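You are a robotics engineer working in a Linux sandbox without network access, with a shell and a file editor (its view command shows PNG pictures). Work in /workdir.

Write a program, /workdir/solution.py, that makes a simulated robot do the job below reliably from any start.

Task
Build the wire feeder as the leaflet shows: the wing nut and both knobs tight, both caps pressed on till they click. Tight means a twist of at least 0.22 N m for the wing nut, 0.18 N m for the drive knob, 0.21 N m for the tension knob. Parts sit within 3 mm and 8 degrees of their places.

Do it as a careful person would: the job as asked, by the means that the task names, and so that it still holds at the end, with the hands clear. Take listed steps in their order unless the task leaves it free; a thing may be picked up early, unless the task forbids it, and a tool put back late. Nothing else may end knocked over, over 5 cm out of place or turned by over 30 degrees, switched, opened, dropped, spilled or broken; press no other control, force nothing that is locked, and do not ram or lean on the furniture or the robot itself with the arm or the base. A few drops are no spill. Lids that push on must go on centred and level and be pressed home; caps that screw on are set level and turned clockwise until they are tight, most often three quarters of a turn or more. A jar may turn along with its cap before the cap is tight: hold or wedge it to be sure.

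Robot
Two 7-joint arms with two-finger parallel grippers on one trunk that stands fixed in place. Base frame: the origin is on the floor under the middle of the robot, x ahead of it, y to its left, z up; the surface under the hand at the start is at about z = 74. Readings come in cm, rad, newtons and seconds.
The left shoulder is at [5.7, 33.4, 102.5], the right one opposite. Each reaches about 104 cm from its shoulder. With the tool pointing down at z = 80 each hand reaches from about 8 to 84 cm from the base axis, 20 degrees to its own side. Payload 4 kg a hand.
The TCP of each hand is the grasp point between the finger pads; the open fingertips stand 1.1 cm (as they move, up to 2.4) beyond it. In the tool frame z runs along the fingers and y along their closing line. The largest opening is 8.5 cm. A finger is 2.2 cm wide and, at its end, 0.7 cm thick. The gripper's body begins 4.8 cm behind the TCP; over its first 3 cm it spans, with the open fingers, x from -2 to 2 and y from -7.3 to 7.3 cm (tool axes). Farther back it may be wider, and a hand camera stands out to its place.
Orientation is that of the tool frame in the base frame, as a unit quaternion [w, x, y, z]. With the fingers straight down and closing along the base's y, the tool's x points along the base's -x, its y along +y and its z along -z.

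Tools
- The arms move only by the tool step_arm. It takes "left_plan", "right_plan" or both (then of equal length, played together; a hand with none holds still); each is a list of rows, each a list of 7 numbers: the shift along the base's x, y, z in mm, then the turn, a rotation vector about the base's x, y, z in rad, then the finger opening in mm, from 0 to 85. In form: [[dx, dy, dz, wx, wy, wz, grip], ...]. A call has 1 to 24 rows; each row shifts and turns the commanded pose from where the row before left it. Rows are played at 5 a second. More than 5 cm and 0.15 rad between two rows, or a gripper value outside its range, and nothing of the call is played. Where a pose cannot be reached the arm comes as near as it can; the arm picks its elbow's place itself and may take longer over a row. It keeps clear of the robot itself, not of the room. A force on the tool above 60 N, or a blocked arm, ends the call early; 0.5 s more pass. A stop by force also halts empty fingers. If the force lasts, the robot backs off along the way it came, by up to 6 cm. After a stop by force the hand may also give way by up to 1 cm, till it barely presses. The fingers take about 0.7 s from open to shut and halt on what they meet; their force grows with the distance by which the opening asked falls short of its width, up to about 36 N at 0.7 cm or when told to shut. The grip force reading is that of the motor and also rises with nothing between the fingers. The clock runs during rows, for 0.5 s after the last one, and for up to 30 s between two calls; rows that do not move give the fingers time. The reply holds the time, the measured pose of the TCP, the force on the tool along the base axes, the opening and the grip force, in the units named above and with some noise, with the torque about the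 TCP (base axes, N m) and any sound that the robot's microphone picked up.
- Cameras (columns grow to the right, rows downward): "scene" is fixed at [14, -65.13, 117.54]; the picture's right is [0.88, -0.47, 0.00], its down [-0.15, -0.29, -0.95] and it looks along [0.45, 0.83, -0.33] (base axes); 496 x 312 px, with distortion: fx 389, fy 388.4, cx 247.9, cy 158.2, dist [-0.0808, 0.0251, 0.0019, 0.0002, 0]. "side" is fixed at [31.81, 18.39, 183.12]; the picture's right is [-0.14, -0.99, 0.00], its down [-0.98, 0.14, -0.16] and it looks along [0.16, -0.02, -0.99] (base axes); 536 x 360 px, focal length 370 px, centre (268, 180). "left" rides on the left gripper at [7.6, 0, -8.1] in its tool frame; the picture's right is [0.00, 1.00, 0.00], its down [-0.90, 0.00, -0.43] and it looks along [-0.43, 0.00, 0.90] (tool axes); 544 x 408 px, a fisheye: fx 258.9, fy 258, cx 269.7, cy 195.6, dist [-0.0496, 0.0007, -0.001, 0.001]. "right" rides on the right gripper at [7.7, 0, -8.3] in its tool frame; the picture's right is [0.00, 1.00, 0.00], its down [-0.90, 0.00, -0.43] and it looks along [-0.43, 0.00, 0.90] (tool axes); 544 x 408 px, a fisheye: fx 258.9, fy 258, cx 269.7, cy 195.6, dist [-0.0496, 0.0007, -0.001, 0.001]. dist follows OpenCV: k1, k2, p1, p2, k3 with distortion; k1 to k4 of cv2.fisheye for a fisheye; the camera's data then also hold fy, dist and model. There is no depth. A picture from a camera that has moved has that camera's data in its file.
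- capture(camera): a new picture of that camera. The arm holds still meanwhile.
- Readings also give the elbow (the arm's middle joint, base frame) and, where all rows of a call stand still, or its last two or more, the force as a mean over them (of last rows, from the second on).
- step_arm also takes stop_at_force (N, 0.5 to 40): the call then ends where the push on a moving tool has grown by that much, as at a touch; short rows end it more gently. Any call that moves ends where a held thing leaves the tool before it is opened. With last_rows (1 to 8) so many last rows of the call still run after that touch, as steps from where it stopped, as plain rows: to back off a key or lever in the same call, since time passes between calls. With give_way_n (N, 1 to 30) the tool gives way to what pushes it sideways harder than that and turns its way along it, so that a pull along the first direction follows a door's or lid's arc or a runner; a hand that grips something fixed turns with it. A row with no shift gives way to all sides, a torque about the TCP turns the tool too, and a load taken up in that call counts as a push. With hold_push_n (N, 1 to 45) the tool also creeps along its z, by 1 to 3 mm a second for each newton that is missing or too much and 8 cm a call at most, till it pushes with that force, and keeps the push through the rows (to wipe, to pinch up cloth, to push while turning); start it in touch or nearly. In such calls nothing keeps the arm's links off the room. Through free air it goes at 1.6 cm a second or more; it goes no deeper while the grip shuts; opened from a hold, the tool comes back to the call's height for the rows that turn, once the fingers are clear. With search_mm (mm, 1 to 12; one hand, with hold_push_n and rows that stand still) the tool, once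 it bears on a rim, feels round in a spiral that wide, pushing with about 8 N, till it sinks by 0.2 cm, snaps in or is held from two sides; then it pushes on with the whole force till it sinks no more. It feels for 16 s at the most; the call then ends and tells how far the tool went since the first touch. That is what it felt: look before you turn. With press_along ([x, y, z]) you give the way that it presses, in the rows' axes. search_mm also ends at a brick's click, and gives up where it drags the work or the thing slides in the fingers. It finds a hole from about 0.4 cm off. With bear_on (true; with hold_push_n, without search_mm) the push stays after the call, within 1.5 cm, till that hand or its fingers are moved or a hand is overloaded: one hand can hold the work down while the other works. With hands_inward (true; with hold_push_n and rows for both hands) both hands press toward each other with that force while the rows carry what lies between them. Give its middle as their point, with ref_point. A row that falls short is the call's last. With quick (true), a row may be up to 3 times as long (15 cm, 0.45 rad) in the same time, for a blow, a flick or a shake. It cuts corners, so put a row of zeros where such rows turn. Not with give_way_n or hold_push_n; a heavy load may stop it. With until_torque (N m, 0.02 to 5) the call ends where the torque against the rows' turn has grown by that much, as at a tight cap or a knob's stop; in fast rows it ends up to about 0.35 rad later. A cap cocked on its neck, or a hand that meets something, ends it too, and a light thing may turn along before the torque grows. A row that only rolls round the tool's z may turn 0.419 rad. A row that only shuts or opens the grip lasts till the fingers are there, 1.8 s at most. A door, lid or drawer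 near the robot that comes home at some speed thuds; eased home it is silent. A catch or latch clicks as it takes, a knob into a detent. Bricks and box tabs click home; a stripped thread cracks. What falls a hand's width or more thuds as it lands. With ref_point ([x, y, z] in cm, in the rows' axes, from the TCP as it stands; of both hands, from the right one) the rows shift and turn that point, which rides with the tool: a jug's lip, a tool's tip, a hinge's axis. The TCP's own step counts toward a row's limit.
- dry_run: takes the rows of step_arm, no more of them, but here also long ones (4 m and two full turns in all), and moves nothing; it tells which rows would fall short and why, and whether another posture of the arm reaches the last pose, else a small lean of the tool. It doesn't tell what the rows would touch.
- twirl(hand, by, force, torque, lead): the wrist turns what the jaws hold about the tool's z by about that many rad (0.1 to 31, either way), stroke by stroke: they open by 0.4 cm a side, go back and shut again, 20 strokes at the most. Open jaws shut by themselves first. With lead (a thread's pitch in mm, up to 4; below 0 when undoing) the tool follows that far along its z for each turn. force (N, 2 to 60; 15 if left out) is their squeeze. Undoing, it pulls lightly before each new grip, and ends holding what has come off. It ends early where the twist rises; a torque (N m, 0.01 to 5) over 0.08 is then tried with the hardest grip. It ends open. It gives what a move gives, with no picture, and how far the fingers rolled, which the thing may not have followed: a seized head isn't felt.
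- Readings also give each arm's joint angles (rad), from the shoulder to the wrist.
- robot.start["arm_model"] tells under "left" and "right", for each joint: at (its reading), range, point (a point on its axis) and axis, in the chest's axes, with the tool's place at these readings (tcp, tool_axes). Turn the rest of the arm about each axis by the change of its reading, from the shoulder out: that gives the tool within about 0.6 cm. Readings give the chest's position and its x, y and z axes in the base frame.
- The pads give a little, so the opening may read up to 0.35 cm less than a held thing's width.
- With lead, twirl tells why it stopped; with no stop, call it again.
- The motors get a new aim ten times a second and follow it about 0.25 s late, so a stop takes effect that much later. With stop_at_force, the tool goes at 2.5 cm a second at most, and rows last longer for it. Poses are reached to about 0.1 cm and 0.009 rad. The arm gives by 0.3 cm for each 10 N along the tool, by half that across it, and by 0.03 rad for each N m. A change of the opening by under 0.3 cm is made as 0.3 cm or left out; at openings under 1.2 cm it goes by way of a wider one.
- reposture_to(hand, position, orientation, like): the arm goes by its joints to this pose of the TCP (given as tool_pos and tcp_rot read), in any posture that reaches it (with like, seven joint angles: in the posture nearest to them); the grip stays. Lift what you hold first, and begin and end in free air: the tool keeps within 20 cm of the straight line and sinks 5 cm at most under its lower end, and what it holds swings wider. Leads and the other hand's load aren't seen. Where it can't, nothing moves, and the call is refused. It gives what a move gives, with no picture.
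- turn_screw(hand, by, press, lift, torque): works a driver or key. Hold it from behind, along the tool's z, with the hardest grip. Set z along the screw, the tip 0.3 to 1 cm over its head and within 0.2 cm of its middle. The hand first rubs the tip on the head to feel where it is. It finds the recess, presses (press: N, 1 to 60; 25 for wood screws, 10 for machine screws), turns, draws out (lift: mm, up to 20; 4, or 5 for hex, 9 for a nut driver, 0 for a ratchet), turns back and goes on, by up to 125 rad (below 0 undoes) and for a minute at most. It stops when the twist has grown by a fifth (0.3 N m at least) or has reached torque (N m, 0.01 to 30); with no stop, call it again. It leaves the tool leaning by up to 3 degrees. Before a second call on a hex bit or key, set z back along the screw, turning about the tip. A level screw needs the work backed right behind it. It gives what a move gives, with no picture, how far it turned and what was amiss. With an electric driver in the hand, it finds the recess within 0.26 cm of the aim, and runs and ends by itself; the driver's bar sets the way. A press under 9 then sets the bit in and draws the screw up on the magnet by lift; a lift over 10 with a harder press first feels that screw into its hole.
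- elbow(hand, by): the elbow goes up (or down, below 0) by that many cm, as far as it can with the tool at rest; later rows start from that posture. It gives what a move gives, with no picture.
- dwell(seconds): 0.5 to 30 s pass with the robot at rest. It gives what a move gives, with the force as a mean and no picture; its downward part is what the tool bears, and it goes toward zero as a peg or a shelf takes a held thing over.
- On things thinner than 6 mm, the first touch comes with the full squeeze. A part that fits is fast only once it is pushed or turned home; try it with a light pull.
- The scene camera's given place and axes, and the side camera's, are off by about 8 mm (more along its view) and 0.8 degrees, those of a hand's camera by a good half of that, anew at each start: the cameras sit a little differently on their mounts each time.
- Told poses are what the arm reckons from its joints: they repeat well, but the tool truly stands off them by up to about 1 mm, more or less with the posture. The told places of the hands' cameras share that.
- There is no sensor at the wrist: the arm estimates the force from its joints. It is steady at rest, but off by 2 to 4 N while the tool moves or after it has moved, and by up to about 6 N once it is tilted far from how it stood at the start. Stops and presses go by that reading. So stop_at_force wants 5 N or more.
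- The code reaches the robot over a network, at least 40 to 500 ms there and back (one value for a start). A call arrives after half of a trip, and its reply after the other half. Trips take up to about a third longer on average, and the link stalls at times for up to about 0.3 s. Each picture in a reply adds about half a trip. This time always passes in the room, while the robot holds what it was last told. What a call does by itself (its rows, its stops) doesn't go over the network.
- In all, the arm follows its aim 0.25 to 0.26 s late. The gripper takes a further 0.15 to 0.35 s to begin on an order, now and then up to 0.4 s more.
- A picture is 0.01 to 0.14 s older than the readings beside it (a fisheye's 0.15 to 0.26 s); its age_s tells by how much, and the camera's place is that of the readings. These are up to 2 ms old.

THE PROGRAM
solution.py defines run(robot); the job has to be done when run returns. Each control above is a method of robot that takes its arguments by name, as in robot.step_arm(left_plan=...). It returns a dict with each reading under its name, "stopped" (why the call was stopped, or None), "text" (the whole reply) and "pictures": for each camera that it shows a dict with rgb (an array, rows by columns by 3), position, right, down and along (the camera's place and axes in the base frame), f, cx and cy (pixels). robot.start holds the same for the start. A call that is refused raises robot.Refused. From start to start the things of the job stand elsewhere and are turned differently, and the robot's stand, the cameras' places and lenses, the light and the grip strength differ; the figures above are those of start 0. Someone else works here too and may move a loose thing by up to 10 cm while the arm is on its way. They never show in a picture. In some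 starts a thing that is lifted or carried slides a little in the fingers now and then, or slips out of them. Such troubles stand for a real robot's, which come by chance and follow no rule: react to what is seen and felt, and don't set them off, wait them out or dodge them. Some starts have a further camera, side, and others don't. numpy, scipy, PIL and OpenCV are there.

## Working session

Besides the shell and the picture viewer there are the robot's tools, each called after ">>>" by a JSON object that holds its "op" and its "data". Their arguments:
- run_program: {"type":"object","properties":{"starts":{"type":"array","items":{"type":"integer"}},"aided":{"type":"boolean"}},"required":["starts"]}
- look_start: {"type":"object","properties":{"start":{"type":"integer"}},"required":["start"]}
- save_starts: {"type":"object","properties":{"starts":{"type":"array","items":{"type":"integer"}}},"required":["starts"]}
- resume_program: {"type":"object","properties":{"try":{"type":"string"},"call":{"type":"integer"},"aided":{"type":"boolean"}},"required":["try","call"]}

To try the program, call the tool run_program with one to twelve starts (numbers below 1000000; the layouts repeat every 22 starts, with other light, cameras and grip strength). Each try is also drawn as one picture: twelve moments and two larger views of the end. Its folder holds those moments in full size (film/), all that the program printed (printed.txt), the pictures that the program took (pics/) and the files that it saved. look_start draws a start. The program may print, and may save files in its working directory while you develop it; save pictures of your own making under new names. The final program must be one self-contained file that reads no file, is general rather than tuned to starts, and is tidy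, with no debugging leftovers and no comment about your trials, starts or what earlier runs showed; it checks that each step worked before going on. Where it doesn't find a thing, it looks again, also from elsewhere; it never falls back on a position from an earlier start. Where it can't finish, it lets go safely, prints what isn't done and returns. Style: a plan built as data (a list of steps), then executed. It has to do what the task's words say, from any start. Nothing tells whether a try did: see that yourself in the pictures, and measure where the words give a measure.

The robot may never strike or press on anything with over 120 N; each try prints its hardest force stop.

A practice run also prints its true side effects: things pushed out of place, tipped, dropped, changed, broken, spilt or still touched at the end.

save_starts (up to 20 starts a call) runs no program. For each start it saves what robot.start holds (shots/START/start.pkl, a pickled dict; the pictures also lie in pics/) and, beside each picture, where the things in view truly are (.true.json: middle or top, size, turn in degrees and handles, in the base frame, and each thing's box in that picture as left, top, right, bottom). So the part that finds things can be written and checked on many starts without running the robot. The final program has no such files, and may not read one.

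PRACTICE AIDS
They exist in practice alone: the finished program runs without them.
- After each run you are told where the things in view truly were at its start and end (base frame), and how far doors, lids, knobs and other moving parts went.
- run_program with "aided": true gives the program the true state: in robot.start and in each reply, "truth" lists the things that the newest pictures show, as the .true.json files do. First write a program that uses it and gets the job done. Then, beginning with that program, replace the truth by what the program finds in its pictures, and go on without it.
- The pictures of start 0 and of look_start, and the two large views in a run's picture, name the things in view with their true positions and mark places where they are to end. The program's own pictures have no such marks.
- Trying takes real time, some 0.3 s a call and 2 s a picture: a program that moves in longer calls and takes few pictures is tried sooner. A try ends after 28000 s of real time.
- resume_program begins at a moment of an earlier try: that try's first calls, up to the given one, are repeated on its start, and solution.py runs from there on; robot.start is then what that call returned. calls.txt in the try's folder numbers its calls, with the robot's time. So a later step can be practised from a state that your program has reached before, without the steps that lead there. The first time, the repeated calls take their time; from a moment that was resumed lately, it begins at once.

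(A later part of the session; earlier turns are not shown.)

```bash
cd /workdir; cat src/d_bench.py src/e_hand.py
```

```text
# ---------------------------------------------------------------- the bench

CELL = 0.3            # of the map of the table
SURE = 0.3            # the least score at which a part counts as seen


def settled(part, pose):
    """The pose at which the part comes to rest on the table."""
    attitude = part.attitude_near(pose)
    return shift(*pose[:2, 3], TABLE) @ turn(z=heading(pose @ inverse(attitude))) @ attitude


class Bench:
    """What is known of the table: the feeder, the loose and the fitted parts, and where it is bare."""

    def __init__(self):
        x, y = np.meshgrid(np.arange(12, 110, CELL), np.arange(-70, 70, CELL), indexing='ij')
        self.cells = np.dstack([x, y, np.full_like(x, TABLE)])
        self.bare = np.zeros(x.shape, bool)
        self.gap = np.zeros(x.shape, np.float32)     # distance to what is neither bare nor known; below 0 within it
        self.front = 0.0                             # x of the table's near edge
        self.feeder = None
        self.loose, self.fitted = {}, {}
        self.doubts = Counter()                      # 1 for a part that may have tumbled, 2 if it may be anywhere
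        self.misses = []                             # parts, and places where a close look did not find them

    def attitudes(self, part):
        """The ways in which the part may lie, each with a weight. The wing nut is the one that comes lying down."""
        level = part.attitudes if self.doubts[part] or part is WING_NUT else part.attitudes[:1]
        return [(1.0, attitude) for attitude in level] + [(0.8, lean) for lean in part.leanings if self.doubts[part] > 1]

    def cell_of(self, points):
        return (points[..., 1::-1] - self.cells[0, 0, 1::-1]) / CELL

    def assembly(self, without=()):
        """Shapes and poses of the pins and of the fitted parts but those named."""
        fitted = [(part.shape, self.feeder @ seat) for part, seat in self.fitted.items() if part not in without]
        return [(PINS, self.feeder), *fitted]

    def bodies(self, without=()):
        """Shapes and poses of the housing, the pins and all parts but those named."""
        loose = [(part.shape, pose) for part, pose in self.loose.items() if part not in without]
        return [] if self.feeder is None else [(HOUSING, self.feeder), *self.assembly(without), *loose]

    def explain(self, view, without=()):
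        return view.among(self.feeder, self.bodies(without)[1:])

    def feeder_in(self, view, others=()):
        """The feeder's pose as this view shows it; it creeps a little as it is worked on."""
        others = [*self.assembly(), *others]
        pose = view.fit(TOP_PLATE, self.feeder, SLIDE + SPIN, others, reaches=(6, 3, 2, 1.5), stiffness=100)
        change = np.r_[(pose - self.feeder)[:3, 3], 0, 0, wrapped(heading(pose) - heading(self.feeder))]
        self.feeder = nudged(self.feeder, change / 2, self.feeder[:3, 3])
        return pose

    def find_feeder(self, views):
        """The rough pose of the top plate, which may be off by half a turn; None if it does not show."""
        votes = np.zeros(self.bare.shape)
        for view in views:
            pixel = view.project(self.cells + (0, 0, PLATE))
            tones = view.sample(view.tones, pixel)
            pale = (length(tones[..., :2]) < 0.17) & (tones[..., 2] > -0.25)
            votes += view.in_frame(pixel, FINGER_ROW) * np.where(pale, 1, -1)
        plate = cv2.morphologyEx((votes > 0).astype(np.uint8), cv2.MORPH_OPEN, np.ones((7, 7)))
        found = []
        for contour in cv2.findContours(plate, cv2.RETR_EXTERNAL, cv2.CHAIN_APPROX_SIMPLE)[0]:
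            corners = cv2.boxPoints(cv2.minAreaRect(contour))[:, ::-1] * CELL + self.cells[0, 0, :2]
            short, long = sorted(np.diff(corners[:3], axis=0), key=length)
            pose = shift(*corners.mean(0), TABLE + PLATE) @ turn(z=np.degrees(np.arctan2(long[1], long[0])))
            found.append((4 - length([length(long), length(short)] - TOP_PLATE.size[:2]), pose))
        margin, pose = best_of(found)
        return pose if margin > 0 else None

    def follow_feeder(self, views):
        """Finds the feeder again, wherever it has been pushed."""
        rough, found = self.find_feeder(views), []
        if rough is not None and abs(wrapped(heading(rough) - heading(self.feeder))) > 90:
            rough = rough @ turn(z=180)
        for pose in [self.feeder] if rough is None else [self.feeder, shift(z=(self.feeder - rough)[2, 3]) @ rough]:
            for view in 2 * views:
                pose = view.fit(TOP_PLATE, pose, SLIDE + SPIN, self.assembly(), reaches=(6, 3, 2), stiffness=3000)
            found.append((sum(view.support(TOP_PLATE, pose) for view in views), pose))
        self.feeder = best_of(found)[1]

    def map(self, views, centre=None, radius=16):
        """Notes where these views show bare table and where something unknown."""
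        area = np.ones_like(self.bare) if centre is None else length(self.cells[..., :2] - centre[:2]) < radius
        cells = self.cells[area]
        seen, bare = np.zeros((2, len(cells)), bool)
        for view in views:
            known = view.covered_by(self.bodies())
            pixel = view.project(cells)
            valid = view.in_frame(pixel, FINGER_ROW)
            column, row = pixel[valid].round().astype(int).T
            seen[valid] |= ~known[row, column]
            bare[valid] |= view.things[row, column] == 0
        self.bare[area] = bare | (self.bare[area] & ~seen)
        covered = np.zeros(self.bare.shape, np.uint8)
        for shape, pose in self.bodies():
            for solid in shape.solids:
                cv2.fillConvexPoly(covered, cv2.convexHull(self.cell_of(carried(pose, solid)).round().astype(np.int32)), 1)
        self.bare |= cv2.dilate(covered, np.ones((5, 5))) > 0
        first = cv2.morphologyEx(self.bare.astype(np.uint8), cv2.MORPH_OPEN, np.ones((9, 9))).argmax(0)
        self.front = self.cells[int(np.median(first)), 0, 0]
        floor = np.arange(len(self.bare))[:, None] < np.minimum(first, np.median(first) + 10)
        other = cv2.morphologyEx((~self.bare & ~floor).astype(np.uint8), cv2.MORPH_OPEN, np.ones((3, 3)))
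        self.gap = CELL * (cv2.distanceTransform(1 - other, cv2.DIST_L2, 5) - cv2.distanceTransform(other, cv2.DIST_L2, 5))

    def sight(self, views):
        """Finds the loose parts anew in these views; those that may be anywhere come last."""
        self.loose = {}
        for doubt, kinds in ((1, [View.blobs]), (1, [View.bulges]), (np.inf, [View.blobs, View.bulges])):
            parts = [part for part in PARTS if self.doubts[part] <= doubt and part not in self.fitted | self.loose]
            if doubt > 1:
                parts = [part for part in parts if self.doubts[part] > 1]
            if parts:
                views = [self.explain(view) for view in views]
                self.loose |= self.tell_apart(parts, [found for view in views for kind in kinds for found in kind(view)])

    def tell_apart(self, parts, sightings):
        """Gives the poses of those of the parts that are among the sightings."""
        patches = []
        for sighting in sorted(sightings, key=lambda sighting: -sighting[0].scale(sighting[1])):
            near = [patch for patch in patches if length(patch[0][1] - sighting[1]) < 1.2 + 0.3 * np.sqrt(patch[0][2])]
            if near:
                near[0].append(sighting)
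            else:
                patches.append([sighting])
        results = [[self.recognise(part, patch) for patch in patches] for part in parts]
        scores = np.array([[score * (score > 0.8 * SURE) for score, _ in row] for row in results])
        return {parts[i]: results[i][j][1] for i, j in zip(*linear_sum_assignment(-scores)) if scores[i, j]}

    def recognise(self, part, patch):
        """The best score and pose for the part as the thing that these sightings show."""
        least = 0.08 if self.doubts[part] > 1 else 0.2
        alike = {view: spot for view, spot, area, tint in patch[::-1]
                 if least < area / part.shape.size[:2].prod() < 2 and tint_match(part, tint) > 0.15}
        if not alike or ground_under(patch[0][1]) > TABLE and not self.doubts[part]:
            return 0.0, None
        sightings = list(alike.items())[::-1][:4]
        trust = 0.7 ** sum(other is part and length((spot - patch[0][1])[:2]) < 2 for other, spot in self.misses)
        results = [(weight, *self.agreed(part, attitude, sightings)) for weight, attitude in self.attitudes(part)]
        return best_of((trust * weight * score, pose) for weight, score, pose in results)

    @staticmethod
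    def agreed(part, attitude, sightings):
        """Score and pose of the part in this attitude from the first view, checked in the others."""
        view, spot = sightings[0]
        score, pose = view.match(part, spot, attitude, 0.8 + 0.15 * part.shape.size[0])
        if score < 0.5 * SURE or len(sightings) == 1:
            return 0.8 * score, pose
        scores = []
        for view, _ in sightings[1:]:
            again = view.fit(part.shape, pose, SLIDE, view.screens(part, pose), reaches=(4, 2, 1.5))
            scores.append(view.score(part, again) / (1 + (length(again[:3, 3] - pose[:3, 3]) / 0.5) ** 2))
        return (score + np.mean(scores)) / 2, pose

    def columns(self, without):
        """Each known solid as an upright column: its middle, radius, side planes and top."""
        for shape, pose in self.bodies(without):
            for solid in shape.solids:
                points = carried(pose, solid)
                middle = points[:, :2].mean(0)
                yield middle, length(points[:, :2] - middle).max(), ConvexHull(points[:, :2]).equations, points[:, 2].max()


class Room:
    """A snapshot of the bench that tells how near points come to the things on it."""

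    def __init__(self, bench, without=()):
        self.bench, self.columns = bench, list(bench.columns(without))

    def neighbours(self, points, within):
        """For each thing: the points' level distances from it and their heights over it."""
        cell = self.bench.cell_of(points).round().astype(int).clip(0, np.array(self.bench.gap.shape[::-1]) - 1)
        gap = self.bench.gap[cell[:, 1], cell[:, 0]]
        yield gap, points[:, 2] - TABLE - np.clip(3.5 - 2.2 * gap, 3.5, 15)      # the wider, the taller it may be
        low, high = points[:, :2].min(0) - within, points[:, :2].max(0) + within
        for middle, radius, sides, top in self.columns:
            if (middle + radius > low).all() and (middle - radius < high).all():
                near = points[length(points[:, :2] - middle) < radius + within]
                yield (near[:, :2] @ sides[:, :2].T + sides[:, 2]).max(1), near[:, 2] - top

    def clearance(self, points, enough):
        """The least level distance to anything that is as high as the points."""
        if points[:, 2].min() < TABLE:
            return -1.0
        return min(distance[height < 0.1].min(initial=enough) for distance, height in self.neighbours(points, enough))

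    def lift(self, points, margin):
        """How far the points have to rise to pass over everything with this margin."""
        lowest = min(height[distance < margin].min(initial=np.inf) for distance, height in self.neighbours(points, margin))
        return margin - min(lowest, points[:, 2].min() - TABLE)



# ---------------------------------------------------------------- the hands
#
# A stance is the TCP's x, y and z, the tool's yaw, and its pitch: the lean of the fingers toward that yaw.

WRIST, REACH = 31.0, 73.0     # from the TCP back to the wrist, and from the shoulder out to the wrist
MID_YAW = 140                 # of the left hand, with its wrist in the middle of its range
TURNING_RANGE = 60.0          # the hand changes its yaw no farther than this from the shoulder
CRUISE = 5.0                  # the least height over the table at which anything travels
MARGIN = 2.5                  # kept from all things on the way


def tool_pose(stance):
    return shift(*stance[:3]) @ turn(z=stance[3]) @ turn(y=180 - stance[4])


def stance_of(pose, near):
    """The stance for this pose of the tool, with the yaw that is nearest to the given one."""
    yaw = near + wrapped(heading(pose) - near)
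    forward = pose[0, 2] * np.cos(np.radians(yaw)) + pose[1, 2] * np.sin(np.radians(yaw))
    return np.array([*pose[:3, 3], yaw, np.degrees(np.arctan2(forward, -pose[2, 2]))])


def raised(stance, height):
    return stance + (0, 0, height, 0, 0)


def between(stances, step, angle):
    """The way through these stances in steps no longer than this, without the first stance."""
    way = []
    for start, end in zip(stances, stances[1:]):
        count = int(max(length((end - start)[:3]) / step, length((end - start)[3:]) / angle)) + 1
        way += list(np.linspace(start, end, count + 1)[1:])
    return way


class Hand:
    """One arm with its gripper and camera."""

    def __init__(self, robot, side):
        self.robot, self.side, self.sign = robot, side, 1 if side == 'left' else -1
        self.shoulder = np.array([6, 33 * self.sign, 102.5])
        self.mount = np.zeros(6)
        self.load = None            # the part in the fingers, and its pose in the tool frame
        self.clicked = False
        self.note(robot.start)
        self.aim = self.pose        # the pose that the arm has been told to take
        self.opening = min(self.width, 8.5)

    def note(self, reply):
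        """Takes in the readings of a reply; gives the reason why the call was stopped, if it was."""
        w, x, y, z = reply[f'{self.side}_tcp_rot']
        self.pose = shift(*reply[f'{self.side}_tool_pos'])
        self.pose[:3, :3] = Rotation.from_quat([x, y, z, w]).as_matrix()
        self.stance = stance_of(self.pose, self.sign * 62 * (2.6 - reply[f'{self.side}_joint angles'][6]))
        self.width, self.twist = reply[f'{self.side}_width'], reply[f'{self.side}_wrist_torque'][2]
        self.clicked |= 'heard: ' in reply['text'] and any(word in reply['text'] for word in ('snap', 'click'))
        return reply['stopped']

    def look(self):
        picture = self.robot.capture(camera=self.side)['pictures'][self.side]
        return View(picture, self.pose, self.width, self.mount)

    def stance_for(self, pose):
        return stance_of(pose, MID_YAW * self.sign)

    def stretch(self, stance):
        """From the shoulder to the wrist."""
        yaw, pitch = np.radians(stance[3:])
        fingers = np.array([np.sin(pitch) * np.cos(yaw), np.sin(pitch) * np.sin(yaw), -np.cos(pitch)])
        return stance[:3] - WRIST * fingers - self.shoulder

    def effort(self, stance, reserve=0.0):
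        """How awkward the stance is; infinite if it is out of reach."""
        stretch = length(self.stretch(raised(stance, 4))) / (REACH - 0.3 - reserve)
        wound = abs(stance[3] * self.sign - MID_YAW) / (145 - 5 * reserve)
        if max(stretch, wound) > 1 or not -60 < stance[4] < 40.1:
            return np.inf
        return 2 * stretch ** 12 + wound ** 4 + abs(stance[4]) / 12

    def reachable(self, stance):
        """The stance, drawn toward the shoulder as far as it is out of reach."""
        out = self.stretch(stance)
        excess = length(out[:2]) - np.sqrt(REACH ** 2 - out[2] ** 2)
        return stance - (*unit(out[:2]) * max(excess, 0), 0, 0, 0)

    def rows(self, way):
        poses = [self.aim, *(tool_pose(self.reachable(stance)) for stance in way)]
        return [[*map(float, 10 * (end - start)[:3, 3]),
                 *map(float, Rotation.from_matrix(end[:3, :3] @ start[:3, :3].T).as_rotvec()), 10.0 * self.opening]
                for start, end in zip(poses, poses[1:])]

    def play(self, rows, **options):
        for first in range(0, len(rows), 24):
            batch = rows[first:first + 24]
            stopped = self.note(self.robot.step_arm(**{f'{self.side}_plan': batch}, **options))
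            for row in batch:
                self.aim = nudged(self.aim, np.r_[np.divide(row[:3], 10), np.degrees(row[3:6])], self.aim[:3, 3])
            if stopped or 'hold_push_n' in options:
                self.aim = self.pose
            if self.load and (self.width < 0.5 or 'left the tool' in (stopped or '')):
                raise Trouble(f'the {self.load[0].name} slipped out of the fingers')
            if stopped:
                return stopped

    def off_aim(self):
        """The shift and the turn from the pose that the arm was told to take to the one that it has."""
        twist = Rotation.from_matrix(self.pose[:3, :3] @ self.aim[:3, :3].T)
        return np.r_[(self.pose - self.aim)[:3, 3], twist.as_rotvec(degrees=True)]

    def rows_to(self, stances, step, angle):
        return self.rows(between([stance_of(self.aim, self.stance[3]), *stances], step, angle))

    def move(self, *stances, step=3.5):
        """Goes through these stances in free air, and waits till the arm is there."""
        stopped = self.play(self.rows_to(stances, step, 7.5))
        for wait in range(6):
            miss = self.off_aim()
            if stopped:
                break
            if length(miss[:3]) < 0.2 + 0.08 * wait and length(miss[3:]) < 1 + 0.3 * wait:
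                self.aim = nudged(self.aim, (0.7 if wait else 0.3) * miss, self.aim[:3, 3])
                return
            if wait == 2 and length(miss[:3]) < 4:      # a push has left the arm's own aim elsewhere
                self.aim = self.pose
                stopped = self.play(self.rows_to(stances[-1:], 1, 7.5))
            else:
                stopped = self.play(self.still(3))
        self.aim = self.pose
        raise Trouble(f'the {self.side} hand did not get to its place')

    def still(self, count=1):
        return [[0.0] * 6 + [10.0 * self.opening]] * count

    def settle(self, stance):
        """Goes to the stance as closely as the arm can."""
        for _ in range(3):
            self.move(stance, step=1.5)
            if length((self.stance - stance)[:3]) < 0.1 and abs(self.stance[3] - stance[3]) < 0.4:
                break

    def lower(self, stance, force, step=0.4):
        """Goes to the stance, but no farther than to a touch; gives the height that is left."""
        self.play(self.rows_to([stance], step, 3), stop_at_force=force)
        return self.stance[2] - stance[2]

    def push(self, force, rows=4, **options):
        down = {'press_along': [0, 0, -1]} if abs(self.stance[4]) > 3 else {}
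        return self.play(self.still(rows), hold_push_n=force, **down, **options)

    def grip(self, opening):
        self.opening = float(np.clip(opening, 0, 8.5))
        self.play(self.still())

    def roll(self, stance_at, yaw, step, **options):
        """Turns to this yaw through the stances that the function gives; tells whether it was stopped."""
        start = stance_of(self.aim, self.stance[3])[3]
        return bool(self.play(self.rows(map(stance_at, np.linspace(start, yaw, int(abs(yaw - start) / step) + 2))), **options))

    def creep(self, stance_at, yaw, step, limit):
        """Turns clockwise toward this yaw with a pause after each step; tells whether the twist rose to the limit."""
        for goal in np.linspace(self.stance[3], yaw, int((self.stance[3] - yaw) / step) + 2)[1:]:
            if self.roll(stance_at, goal, 7.5) or self.twist > limit:
                return True
        return False

    def pulled_in(self, stance):
        out = stance[:2] - self.shoulder[:2]
        return np.array([*self.shoulder[:2] + out * min(1, TURNING_RANGE / length(out)), stance[2], stance[3], 0])

    def route(self, start, goal):
        """The stances to pass, but for their heights."""
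        if length((goal - start)[:2]) < 6 and length((goal - start)[3:]) < 25:
            return [start, goal]
        return [start, self.pulled_in(start), self.pulled_in(goal), goal]

    def can_visit(self, *stances):
        """Whether the arm can go to these stances, one after the other."""
        way = [self.stance]
        for goal in stances:
            start = way[-1]
            way += [np.array([*s[:2], max(s[2], TABLE + 16), *s[3:]]) for s in self.route(start, goal)[1:-1]] + [goal]
        text = self.robot.dry_run(**{f'{self.side}_plan': self.rows(between(way, 100, 100))[:24]})['text']
        return 'fall short' not in text

    def travel(self, goal, room):
        """Goes to the goal over all that is in the way."""
        way = np.array([self.stance, *between(self.route(self.stance, goal), 2, 7)])
        points = hand_points(round(max(self.opening, self.width), 1))
        if self.load:
            points = np.vstack([points, carried(self.load[1], self.load[0].shape.corners)])
        safe = []
        for stance in way:
            placed = carried(tool_pose(stance), points)
            safe.append(stance[2] + max(room.lift(placed, MARGIN), TABLE + CRUISE - placed[:, 2].min()))
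        safe = maximum_filter1d(safe, 5)
        arch = np.minimum(np.maximum.accumulate(safe), np.maximum.accumulate(safe[::-1])[::-1])
        way[:, 2] = np.maximum(arch, np.linspace(way[0, 2], goal[2], len(way)))
        if way[0, 2] > self.stance[2] + 0.5:
            self.move(way[0], step=2)
        self.move(*way[1:], step=4)
        if way[-1, 2] > goal[2] + 0.1:
            self.move(goal, step=2)
```

```bash
cd /workdir; cat src/f_plan.py
```

```text
# ---------------------------------------------------------------- the plan

@dataclass(frozen=True)
class Step:
    """One part to be fitted. Heights are those of its underside over the top plate."""
    part: Part
    at: tuple             # its place on the top plate
    seat: float           # where it ends
    rim: float            # where it meets the top of its pin
    loose: float = 0.0    # how far over its seat it comes to rest before it is tightened or pressed
    lead: float = 0.0     # of its thread, if it has one
    torque: float = 0.0
    clicks: bool = False
    twists: tuple = ()    # turns to try if it will not go on
    pitches: tuple = (0, 10, -10, 20, -20)     # of the hand that fits it

    @property
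    def pose(self):
        return shift(*self.at, self.seat)


SQUARE_HOLE = (5, -5, 10, -10, 15, -15, 20, -20, 26, -26, 32, -32, 38, -38, 44)
PLAN = [
    Step(DISC, SPINDLE, seat=0.0, rim=11.2, pitches=(28, -28)),
    Step(SPOOL, SPINDLE, seat=1.0, rim=11.2),
    Step(WASHER, SPINDLE, seat=6.8, rim=11.2),
    Step(SPRING, SPINDLE, seat=7.8, rim=11.2),
    Step(WING_NUT, SPINDLE, seat=9.77, rim=11.2, loose=0.78, lead=0.125, torque=0.22, pitches=(0,)),
    Step(INLET, INLET_PEG, seat=0.0, rim=0.85, twists=(3, -3)),
    Step(OUTLET, OUTLET_PEG, seat=0.0, rim=0.85, twists=(3, -3)),
    Step(SPACER, SHAFT, seat=0.0, rim=3.3),
    Step(ROLL, SHAFT, seat=1.0, rim=3.3, twists=SQUARE_HOLE),
    Step(DRIVE_KNOB, SHAFT, seat=2.2, rim=3.3, loose=0.65, lead=0.1, torque=0.18),
    Step(ARM, STUD, seat=0.0, rim=2.4, twists=(0.7, -0.7, 1.4, -1.4)),
    Step(ROLLER, ROLLER_PIN, seat=1.0, rim=3.0),
    Step(PIVOT_CAP, PIVOT_PIN, seat=1.0, rim=1.9, loose=0.1, clicks=True),
    Step(ROLLER_CAP, ROLLER_PIN, seat=2.2, rim=3.0, loose=0.1, clicks=True),
    Step(TENSION_KNOB, STUD, seat=1.0, rim=2.4, loose=0.75, lead=0.125, torque=0.21),
]

# Stances from which the left hand looks over the table; the right one's are mirrored. A round is
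# taken only if the ones before it have not shown all the parts.
SURVEYS = [
    [(47, 36, 98, 10, 0), (47, 12, 98, 0, 0), (63, 12, 98, 10, 0), (63, 36, 98, 10, 0),
     (69, 36, 97, 180, -12), (69, 12, 97, 180, -12)],
    [(66, 44, 96, 90, 0), (66, 20, 96, 90, 0), (44, 44, 96, 90, 0), (44, 20, 96, 90, 0), (50, 0, 96, 90, 0),
     (50, 8, 96, 270, 0), (62, 32, 96, 270, 0), (42, 32, 96, 270, 0)],
]
PARK = (36, 42, 102, 40, 0)


# ---------------------------------------------------------------- choosing grips

OPEN, RELEASE = 1.4, 0.7      # how much wider than a part the fingers open, to take it and to let it go
HOVER = 7.0                   # height over a grip from which the part is looked at
TIGHT, ROOMY = 0.3, 1.0       # the least clearance of the hand, and one that is ample
PITCHES = (0, 10, -10, 20, -20, 30, -30, 40, -40)
BACK, FORTH = -57, 33         # the pitches between which the hand swings to stand a part up


@dataclass(frozen=True, eq=False)
class Grip:
    """A way to hold a part that rests in some attitude."""
    hold: Hold
    yaw: float
    pitch: float
    aside: float
    attitude: np.ndarray

    @cached_property
    def pose(self):
        """Of the tool, in the part's frame. The pads' lower corners are at the hold's height."""
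        corner = np.copysign(1.1, self.pitch)
        lean = shift(x=self.aside - corner * max(0, 1 - abs(self.pitch) / self.hold.steep)) @ turn(y=180 - self.pitch)
        place = shift(*self.hold.at, self.hold.tip) @ turn(z=self.yaw)
        return inverse(self.attitude) @ place @ lean @ shift(-corner, 0, -fingertip(self.hold.width))


@dataclass(eq=False)
class Move:
    """A hand holds a part by a grip and sets it at a target: its seat or a place on the table."""
    hand: Hand
    grip: Grip
    target: np.ndarray
    cost: float
    seats: bool = False
    then: 'Move' = None       # follows at once, with the grip shifted while the part lies between the fingers


def upright(pose):
    return pose[2, 2] > 0.9


def grips_on(holds, pitches, attitude=np.eye(4)):
    return [Grip(hold, yaw, pitch, aside, attitude)
            for pitch in pitches for hold in holds for yaw in hold.yaws for aside in hold.asides]


def tilt_of(attitude):
    return np.degrees(np.arccos(np.clip(attitude[2, 2], -1, 1)))


def hold_across(part, attitude):
    """The hold across the widest place of a part that is tipped over about y."""
    corners = carried(attitude, part.shape.corners)
    low, high = (corners[abs(corners[:, 1] - y) < 0.02].mean(0) for y in (corners[:, 1].min(), corners[:, 1].max()))
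    x, y, z = (low + high) / 2
    hold = Hold(round(high[1] - low[1], 1), max(0.13, z - 0.8), ALONG_Y, (x, y))
    return replace(hold, tip=0.05, steep=30) if part is WING_NUT and z < 0.9 else hold      # a wing may touch the table


def swing_of(grip):
    """How far the hand can tip the part up."""
    return min(tilt_of(grip.attitude), grip.pitch - BACK if grip.yaw == 0 else FORTH - grip.pitch)


def swung(part, grip, angle):
    """The held part, tipped up by this angle and lowered till it or the fingers are about to touch."""
    attitude = part.resting(turn(y=angle) @ grip.attitude)
    lowest = carried(attitude @ grip.pose, hand_points(grip.hold.width))[:, 2].min()
    return shift(z=max(0, 0.12 - lowest)) @ attitude


class Planner:
    """Finds the moves that bring a step's part toward its seat."""

    def __init__(self, hands, bench, step, rng, whim):
        self.hands, self.bench, self.step, self.part = hands, bench, step, step.part
        self.room = Room(bench, without=[step.part])
        self.rng, self.whim = rng, whim      # after a failure, chance has a say in the choice
        self.clearances = {}

    def cost(self, hand, pose, width, extra, reserve=0.0):
        """Of going down to this pose of the tool, with the fingers that much wider than the part."""
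        stance = hand.stance_for(pose)
        effort = hand.effort(stance, reserve)
        if effort == np.inf:
            return effort
        key = (*pose[:3].round(2).ravel() + 0.0, width, extra)
        if key not in self.clearances:
            points = np.vstack([hand_points(width), hand_points(round(width + extra, 1))])
            self.clearances[key] = self.room.clearance(carried(pose, points), ROOMY)
        return effort + 8 * (ROOMY - self.clearances[key]) if self.clearances[key] >= TIGHT else np.inf

    def picks(self, pose, grips, reserve=0.0):
        """The hands and grips that can take the part at this pose, with their costs; the best come first."""
        picks = [(self.cost(hand, pose @ grip.pose, grip.hold.width, OPEN + reserve / 2, reserve), hand, grip)
                 for grip in grips for hand in self.hands]
        return sorted((pick for pick in picks if pick[0] < np.inf), key=lambda pick: pick[0])

    def moves(self, picks, targets, seats=False):
        """The moves that can be made of these picks and targets; the best come first."""
        extra = RELEASE if seats else OPEN
        moves = [Move(hand, grip, target, cost + self.cost(hand, target @ grip.pose, grip.hold.width, extra), seats)
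                 for cost, hand, grip in picks for target in targets]
        return sorted((move for move in moves if move.cost < np.inf), key=lambda move: move.cost + self.whim * self.rng.random())

    def fittings(self, pose, reserve=0.0):
        """The moves from this pose straight to the seat."""
        seat = self.bench.feeder @ self.step.pose @ shift(z=self.step.loose)
        targets = [seat @ turn(z=yaw) for yaw in range(0, 360, self.part.period or 15)]
        grips = grips_on(self.part.holds[:1], self.step.pitches)
        moves = self.moves(self.picks(pose, grips, reserve), targets, seats=True)
        high = max(0, self.step.rim - self.step.seat - 3)
        return [m for m in moves if m.hand.effort(raised(m.hand.stance_for(m.target @ m.grip.pose), high)) < np.inf]

    def turnings(self):
        """The hands and grips that can turn the part on its thread, each with the yaws that it has room for;
        the best come first."""
        place, found = shift(*(self.bench.feeder @ self.step.pose)[:3, 3]), []
        hold = self.part.holds[0]
        for hand in self.hands:
            for pitch in self.step.pitches:
                grips = [Grip(hold, yaw, pitch, 0, np.eye(4)) for yaw in MID_YAW * hand.sign + np.arange(-110, 111, 10)]
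                free = [self.cost(hand, place @ grip.pose, hold.width, OPEN, reserve=-0.5) < np.inf for grip in grips]
                runs = [[grip for grip, _ in run] for is_free, run in groupby(zip(grips, free), lambda pair: pair[1]) if is_free]
                found += [(hand, run[0], run[-1].yaw) for run in runs if len(run) > 6]
        return sorted(found, key=lambda way: 8 * abs(way[1].pitch) + way[1].yaw - way[2] + 50 * self.whim * self.rng.random())

    def pressings(self):
        """The hands and grips with which the shut fingertips can press on the part; the best come first."""
        pose = shift(*(self.bench.feeder @ self.step.pose)[:3, 3])
        grips = grips_on([Hold(0.0, self.part.shape.corners[:, 2].max())], self.step.pitches)
        ways = [(self.cost(hand, pose @ grip.pose, 0.0, 0.0), hand, grip) for grip in grips for hand in self.hands]
        return [way[1:] for way in sorted(ways, key=lambda way: way[0]) if way[0] < np.inf]

    def free_places(self, attitude, near):
        """Poses for the part on bare table, for each spot a list of them; the nearest spots come first."""
        spots = np.mgrid[self.bench.front + 10:76:2.5, -42:45:2.5].reshape(2, -1).T
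        spots = spots[np.argsort(length(spots - near[:2]) + 10 * self.whim * self.rng.random(len(spots)))]
        centred = shift(*-self.part.middle(attitude)[:2], TABLE + 0.01) @ attitude
        points = np.vstack(self.part.shape.skins)[::3]
        for spot in spots:
            if self.room.clearance(np.array([[*spot, TABLE]]), 4) > 3:
                poses = [shift(*spot) @ turn(z=yaw) @ centred for yaw in range(0, 360, 15)]
                yield [pose for pose in poses if self.room.clearance(carried(pose, points), 3) > 2.5]

    def stagings(self, picks, attitude, near, on_the_way=()):
        """Moves to places on the table from which the part can go to its seat, and where the hand also has
        room for the attitudes and grips that it passes on the way."""
        for places in islice(self.free_places(attitude, near), 150 if picks else 0):
            verdicts = {}
            for move in self.moves(picks, places):
                place = move.target @ inverse(attitude)
                if any(self.cost(move.hand, place @ at @ grip.pose, grip.hold.width, RELEASE) == np.inf for at, grip in on_the_way):
                    continue
                key = id(move.target) if self.part.period in (180, 360) else 0
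                if key not in verdicts:
                    verdicts[key] = bool(self.fittings(settled(self.part, move.target), reserve=2))
                if verdicts[key]:
                    yield move
                    break

    def rightings(self, pose):
        """Moves that stand the part up: in one swing where the first grip allows that, else with a second grip."""
        part, lying = self.part, self.part.attitude_near(pose)
        tilt, pitches = tilt_of(lying), (*PITCHES, -50)
        attitudes = [turn(z=yaw) @ lying for yaw in (range(0, 360, 90 if part.period else 30) if tilt > 170 else (0,))]
        picks = self.picks(pose, [grip for a in attitudes for grip in grips_on([hold_across(part, a)], pitches, a)])
        for pick in picks:
            if tilt - swing_of(pick[2]) < 15:
                yield from islice(self.stagings([pick], swung(part, pick[2], swing_of(pick[2])), pose[:3, 3]), 3)
        for cost, hand, grip in picks:
            if tilt - swing_of(grip) > 90:
                continue
            halfway = swung(part, grip, tilt - 90)
            level = part.resting(halfway)
            second = Grip(hold_across(part, level), grip.yaw, FORTH - 8 if grip.yaw == 0 else BACK + 7, 0, level)
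            last = swung(part, second, swing_of(second))
            for move in islice(self.stagings([(cost, hand, second)], last, pose[:3, 3], [(halfway, grip), (level, second)]), 3):
                yield Move(hand, grip, move.target @ inverse(last) @ halfway, cost, then=move)

    def options(self):
        """The moves that may come next; the best come first."""
        pose = self.bench.loose[self.part]
        if upright(pose):
            yield from self.fittings(pose)[:8]
            yield from self.stagings(self.picks(pose, grips_on(self.part.holds, PITCHES))[:24], np.eye(4), pose[:3, 3])
        else:
            yield from self.rightings(pose)
```

```bash
cd /workdir; cat src/g_build.py
```

```text
# ---------------------------------------------------------------- building

ATTEMPTS = 6
WING_LAG = 27     # the wings trail the pads by this angle as the nut is turned


class Builder:
    def __init__(self, robot):
        self.robot, self.bench = robot, Bench()
        self.hands = [Hand(robot, side) for side in ('left', 'right')]
        self.rng, self.whim = np.random.default_rng(0), 0.0
        self.grip = None        # by which a part was last taken
        self.turns = 0.0        # that the part of this step has been given

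    def planner(self, step):
        return Planner(self.hands, self.bench, step, self.rng, self.whim)

    def make_way(self, hand):
        for other in self.hands:
            if other is not hand:
                self.park(other)

    def travel(self, hand, goal):
        self.make_way(hand)
        hand.travel(goal, Room(self.bench))

    def park(self, hand):
        goal = np.multiply(PARK, (1, hand.sign, 1, hand.sign, 1))
        if length((hand.stance - goal)[:3]) > 2:
            hand.travel(goal, Room(self.bench))

    # ---- finding things

    def tour(self, hand, stances):
        views = []
        hand.grip(8.5)
        for stance in stances:
            self.travel(hand, np.multiply(stance, (1, hand.sign, 1, hand.sign, 1), dtype=float))
            views.append(hand.look())
        return views

    def calibrate(self, rounds):
        """Finds the feeder, and with its help how each camera sits."""
        rough = self.bench.find_feeder([view for views in rounds.values() for view in views])
        if rough is None:
            return
        feeders = []
        for hand in reversed(self.hands):
            x, y = hand.pulled_in(np.array([*rough[:3, 3], 0, 0]))[:2]
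            views = rounds[hand] + self.tour(hand, [(x, y * hand.sign, 96, yaw, 0) for yaw in (270, 180, 90, 0)])
            hand.mount, feeder, misfit = calibrate(views, rough)
            if misfit > 1:
                return
            for view in views:
                view.mounted(hand.mount)
            feeders += [(sum(view.edge_strength(*view.edges_of(PINS, pose)[1:3]).sum() for view in views[-4:]), pose)
                        for pose in (feeder, feeder @ turn(z=180))]
        self.bench.feeder = best_of(feeders)[1]

    def survey(self, part):
        """Looks over the table, from further places as long as this part has not shown."""
        bench, rounds = self.bench, {hand: [] for hand in self.hands}
        for stances in SURVEYS:
            for hand in self.hands:
                rounds[hand] += self.tour(hand, stances)
            if bench.feeder is None:
                self.calibrate(rounds)
            if bench.feeder is not None:
                views = [view for views in rounds.values() for view in views]
                bench.sight(views)
                bench.map(views)
                if part in bench.loose:
                    return
        raise Trouble(f'the {"feeder" if bench.feeder is None else part.name} was not found')

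    def locate(self, hand, part):
        """Looks at the loose part from close by; tells whether it lies about as it was thought to."""
        view, known = hand.look(), self.bench.loose[part]
        matches = [(attitude, *view.match(part, part.middle(known), attitude, 1.5)) for attitude in self.bench.attitudes(part)]
        score, pose = best_of((score * (1 if attitude is part.attitude_near(known) else 0.85), pose)
                              for attitude, score, pose in matches)
        if score < SURE:
            del self.bench.loose[part]
            raise Trouble(f'the {part.name} is not where it was')
        if abs(pose[2, 2]) > 0.99:
            turns = range(0, 360, part.period or 1)
            pose = min((pose @ turn(z=angle) for angle in turns), key=lambda turned: np.abs(turned - known).sum())
        self.bench.loose[part] = pose
        self.bench.map([view], pose[:3, 3], radius=10)
        return length(carried(pose, part.shape.corners) - carried(known, part.shape.corners)).max() < 0.7

    # ---- moving parts

    def choose(self, step):
        """The best move that the arm can really make."""
        for move in islice(self.planner(step).options(), 20):
            self.make_way(move.hand)
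            poses = [self.bench.loose[step.part] @ move.grip.pose, move.target @ move.grip.pose]
            if move.then:
                poses += [move.target @ move.then.grip.pose, move.then.target @ move.then.grip.pose]
            if move.hand.can_visit(*map(move.hand.stance_for, poses)):
                return move
        raise Trouble(f'no way to take the {step.part.name} was found')

    def fetch(self, step):
        """Takes up the part so that it can be fitted; if need be, it is first set down at a better place."""
        part = step.part
        for _ in range(10):
            move = self.choose(step)
            hand = move.hand
            hand.opening = move.grip.hold.width + OPEN
            self.travel(hand, raised(hand.stance_for(self.bench.loose[part] @ move.grip.pose), HOVER))
            if self.locate(hand, part) and self.take(step, move):
                if move.seats:
                    return move
                if move.then:
                    self.set_down(hand, move.target)
                    move = move.then
                    self.shift_grip(hand, move.grip)
                self.put_down(hand, move.target)
        raise Trouble(f'the {part.name} could not be taken up')

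    def take(self, step, move):
        """Shuts the fingers on the part under the hand; tells whether they hold it well."""
        hand, grip, part, pose = move.hand, move.grip, step.part, self.bench.loose[step.part]
        if self.planner(step).cost(hand, pose @ grip.pose, grip.hold.width, OPEN) == np.inf:
            return False
        stance = stance_of(pose @ grip.pose, hand.stance[3])
        hand.move(raised(stance, HOVER - 1))
        if hand.lower(stance, force=9, step=0.5) > 0.25:
            hand.move(raised(hand.stance, 3))
            return False
        hand.settle(stance)
        hand.grip(0)
        held = inverse(hand.pose) @ pose
        good = abs(hand.width - grip.hold.width + 0.05) < 0.4
        if good and move.seats:
            held = self.held_pose(hand, hand.look(), part, held)
            good = held is not None and abs((held @ grip.pose)[0, 3]) < (0.15 if step.lead else 0.3)
        if not good:
            hand.grip(grip.hold.width + OPEN)
            hand.move(raised(hand.stance, 3))
            return False
        hand.load, self.grip = (part, held), grip
        del self.bench.loose[part]
        return True

    @staticmethod
    def held_pose(hand, view, part, expected):
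        """The pose in the tool frame at which the view shows the held part; None if it does not."""
        freedoms = SLIDE + SPIN if part in (ROLL, WING_NUT) else SLIDE
        twisted = [hand.pose @ expected @ turn(z=angle) for angle in (range(-24, 25, 12) if SPIN[0] in freedoms else (0,))]
        starts = [hand.pose @ expected, *view.search(part.shape, twisted, 0.8)]
        fits = [view.fit(part.shape, pose, freedoms) for pose in starts]
        score, pose = best_of((view.likeness(part, pose), pose) for pose in fits)
        if score < 0.7 * SURE:
            return None
        if part.holds[0].yaws is ALONG_Y:
            pose = pose @ turn(z=wrapped(heading(hand.pose) - heading(pose), 180))
        return inverse(hand.pose) @ pose

    def set_down(self, hand, target):
        """Lowers the held part onto the table."""
        part, held = hand.load
        stance = hand.stance_for(target @ inverse(held))
        self.travel(hand, raised(stance, 4))
        if hand.lower(raised(stance, -0.3), force=6, step=0.3) > 1.2:
            raise Trouble(f'the {part.name} met something as it was set down')

    def put_down(self, hand, target):
        part = hand.load[0]
        self.set_down(hand, target)
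        self.let_go(hand, OPEN)
        self.bench.loose[part] = settled(part, target)
        hand.move(raised(hand.stance, 3), step=1)

    def shift_grip(self, hand, grip):
        """Swings the hand about the lying part, with the fingers so close to it that it cannot roll away."""
        part, held = hand.load
        pose = hand.pose @ held
        pose = shift(z=TABLE + grip.attitude[2, 3] - pose[2, 3]) @ pose
        self.let_go(hand, 0.3)
        hand.move(*(stance_of(pose @ replace(grip, pitch=pitch).pose, hand.stance[3])
                    for pitch in np.linspace(hand.stance[4], grip.pitch, 20)))
        hand.grip(0)
        hand.load, self.grip = (part, inverse(hand.pose) @ pose), grip
        if abs(hand.width - grip.hold.width) > 0.4:
            raise Trouble(f'the {part.name} got away between the fingers')

    @staticmethod
    def let_go(hand, extra):
        hand.load = None
        hand.grip(hand.width + extra)

    # ---- fitting parts

    def aim(self, step, move):
        """Brings the held part over its pin; gives the stance at which it will rest."""
        hand, (part, held) = move.hand, move.hand.load
        target = inverse(self.bench.feeder) @ move.target
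        above = step.rim + 0.7 - target[2, 3]
        self.travel(hand, raised(hand.stance_for(move.target @ inverse(held)), above))
        view = hand.look()
        again = self.held_pose(hand, view, part, held)
        if again is None or length((again - held)[:3, 3]) > 0.45:
            raise Trouble(f'the {part.name} has shifted in the fingers')
        held = shift(*0.35 * (held - again)[:3, 3]) @ again
        hand.load = part, held
        feeder = self.bench.feeder_in(view, [(part.shape, hand.pose @ held)])
        stance = stance_of(feeder @ target @ inverse(held), hand.stance[3])
        hand.settle(raised(stance, above - 0.3))
        return stance

    @staticmethod
    def insert(step, hand, stance):
        """Lowers the part over its pin; where it catches, the hand feels for the hole."""
        part, held = hand.load
        depth = step.rim - step.seat - step.loose

        def goes_down(over, slack=0.0):
            goal = np.array([*over[:2], stance[2] - 0.25, *twisted[3:]])
            return any(hand.lower(goal, force=7, step=0.3) < 0.25 + min(0.5, depth / 2) + slack for _ in range(2))

        for twist in (0, 0, *step.twists):
            twisted = stance_of(tool_pose(stance) @ held @ turn(z=twist) @ inverse(held), stance[3])
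            if twist:
                hand.move(np.array([*twisted[:2], hand.stance[2] + 0.15, *twisted[3:]]))
            if goes_down(twisted):
                return
            sank = hand.push(8, rows=2, search_mm=4)
            if goes_down(hand.stance, 0.3 if sank else 0.0):
                return
        raise Trouble(f'the {part.name} would not go on')

    def place(self, step):
        """Puts the part on its pin; gives the hand that did it."""
        move = self.fetch(step)
        hand = move.hand
        stance = self.aim(step, move)
        for each in self.hands:
            each.clicked = False
        self.insert(step, hand, stance)
        self.bench.fitted[step.part] = step.pose @ turn(z=heading(move.target) - heading(self.bench.feeder))
        self.let_go(hand, RELEASE)
        hand.move(raised(hand.stance, 5), step=1)
        return hand

    def on_pin(self, hand, step):
        """The pose at which the part shows on its pin, from where the hand is; None if it does not."""
        view, part = hand.look(), step.part
        seat = self.bench.feeder_in(view) @ step.pose
        poses = [seat @ shift(z=z) @ turn(z=yaw) for z in np.arange(-0.1, step.loose + 0.35, 0.15)
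                 for yaw in (range(0, 180, 6) if part is WING_NUT else (0,))]
        score, pose = best_of((view.likeness(part, pose), pose) for pose in poses)
        return pose if score > 0.7 * SURE else None

    def come_over(self, hand, step, grip):
        """Brings the hand over the part on its pin; gives the part's pose."""
        self.travel(hand, raised(hand.stance_for(shift(*(self.bench.feeder @ step.pose)[:3, 3]) @ grip.pose), 5))
        pose = self.on_pin(hand, step)
        if pose is None:
            raise Trouble(f'the {step.part.name} does not show on its pin')
        return pose

    def tighten(self, step):
        """Turns the part clockwise, stroke by stroke, till it has three times borne well over the twist asked for."""
        part, ways = step.part, self.planner(step).turnings()
        if not ways:
            raise Trouble(f'no hand has room to turn the {part.name}')
        hand, grip, last_yaw = ways[0]
        hand.opening = wide = part.shape.size[0] + 1.2
        pose = self.come_over(hand, step, replace(grip, yaw=last_yaw - 30))
        top, expected = self.bench.feeder[2, 3] + step.seat + step.loose, step.loose / step.lead
        resists, proofs, fast = False, 0, 8 if grip.pitch else 20

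        def stance_at(yaw):
            return stance_of(shift(*pose[:2, 3], top - step.lead * min(self.turns, expected)) @ replace(grip, yaw=yaw).pose, yaw)

        def first_yaw(across):
            """The wings have to lie along the pads."""
            return last_yaw - (last_yaw - across) % 180 if part is WING_NUT else last_yaw

        start = first_yaw(heading(pose) + 90)
        hand.move(raised(stance_at(start), 4))
        if hand.lower(stance_at(start), force=9) > 0.25:
            raise Trouble(f'the fingers did not get round the {part.name}')
        for _ in range(int(360 * (expected + 3) / min(last_yaw - grip.yaw, 180)) + 20):
            hand.settle(stance_at(start))
            hand.grip(0)
            if hand.width < grip.hold.width - 0.4:
                raise Trouble(f'the fingers did not get hold of the {part.name}')
            limit = step.torque * (1.85 if self.turns < expected + 1.5 else 1.4)      # weak fingers slip early
            if resists or self.turns > expected - 1.1:
                resists = hand.creep(stance_at, grip.yaw, 4 if part is WING_NUT else 7, limit)
            else:
                resists = hand.roll(stance_at, grip.yaw, fast, until_torque=0.45)
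            self.turns += (start - hand.stance[3]) / 360
            twist = hand.twist
            hand.grip(wide)
            twist -= hand.twist         # the reading's offset stays the same while the arm is at rest
            proofs += twist > 0.75 * limit and self.turns > expected / 2
            if proofs == 3:
                self.bench.fitted[part] = step.pose @ turn(z=hand.stance[3] + 90 + WING_LAG - heading(self.bench.feeder))
                hand.move(raised(hand.stance, 5), step=1)
                return hand
            start = first_yaw(hand.stance[3] + (WING_LAG / 2 if resists or proofs else 0))
            hand.roll(stance_at, start + 4, fast)
        raise Trouble(f'the {part.name} did not come tight')

    def press(self, step):
        """Presses the cap home with the shut fingertips."""
        ways = self.planner(step).pressings()
        if not ways:
            raise Trouble(f'no hand has room to press the {step.part.name}')
        hand, grip = ways[0]
        hand.opening = 3.0
        pose = self.come_over(hand, step, grip)
        on_top = hand.stance_for(shift(*pose[:2, 3], self.bench.feeder[2, 3] + step.seat) @ grip.pose)
        hand.grip(0)
        hand.settle(raised(on_top, 1.2))
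        hand.lower(raised(on_top, -0.3), force=7, step=0.3)
        for force in (15, 22, 30, 38):
            hand.push(force)
            if any(hand.clicked for hand in self.hands):
                hand.move(raised(on_top, 5), step=1)
                hand.grip(3.0)
                return hand
        raise Trouble(f'the {step.part.name} did not click')

    def recover(self, step):
        """Frees the hands of what they hold or touch."""
        self.bench.fallen.add(step.part)
        for hand in self.hands:
            if hand.load and hand.width > 0.5:
                part, held = hand.load
                hand.move(raised(hand.stance, 0.5))
                planner, attitude = self.planner(step), part.attitude_near(hand.pose @ held)
                moves = (planner.moves([(0, hand, self.grip)], places) for places in planner.free_places(attitude, hand.stance))
                self.put_down(hand, next(found[0] for found in moves if found).target)
            elif hand.opening < hand.width - 0.5:
                self.let_go(hand, RELEASE)
            hand.load = None
            hand.move(raised(hand.stance, 2), step=1)

    def carry_out(self, step):
        """Does the step and checks it, with several attempts; tells whether it is done."""
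        part, self.turns = step.part, 0.0
        for attempt in range(ATTEMPTS):
            self.whim = 0.7 * attempt
            try:
                if attempt:
                    self.recover(step)
                if part not in self.bench.fitted and part not in self.bench.loose:
                    self.survey(part)
                hand = None if part in self.bench.fitted else self.place(step)
                if step.lead:
                    hand = self.tighten(step)
                if step.clicks:
                    hand = self.press(step)
                if hand and self.on_pin(hand, step) is None:
                    print(f'the {part.name} does not show in its seat')
                return True
            except (Trouble, self.robot.Refused) as trouble:
                print(trouble)
        return False


def run(robot):
    builder = Builder(robot)
    for number, step in enumerate(PLAN):
        if not builder.carry_out(step):
            print('Not done:', ', '.join(step.part.name for step in PLAN[number:]))
            break
    for hand in builder.hands:
        builder.park(hand)
```

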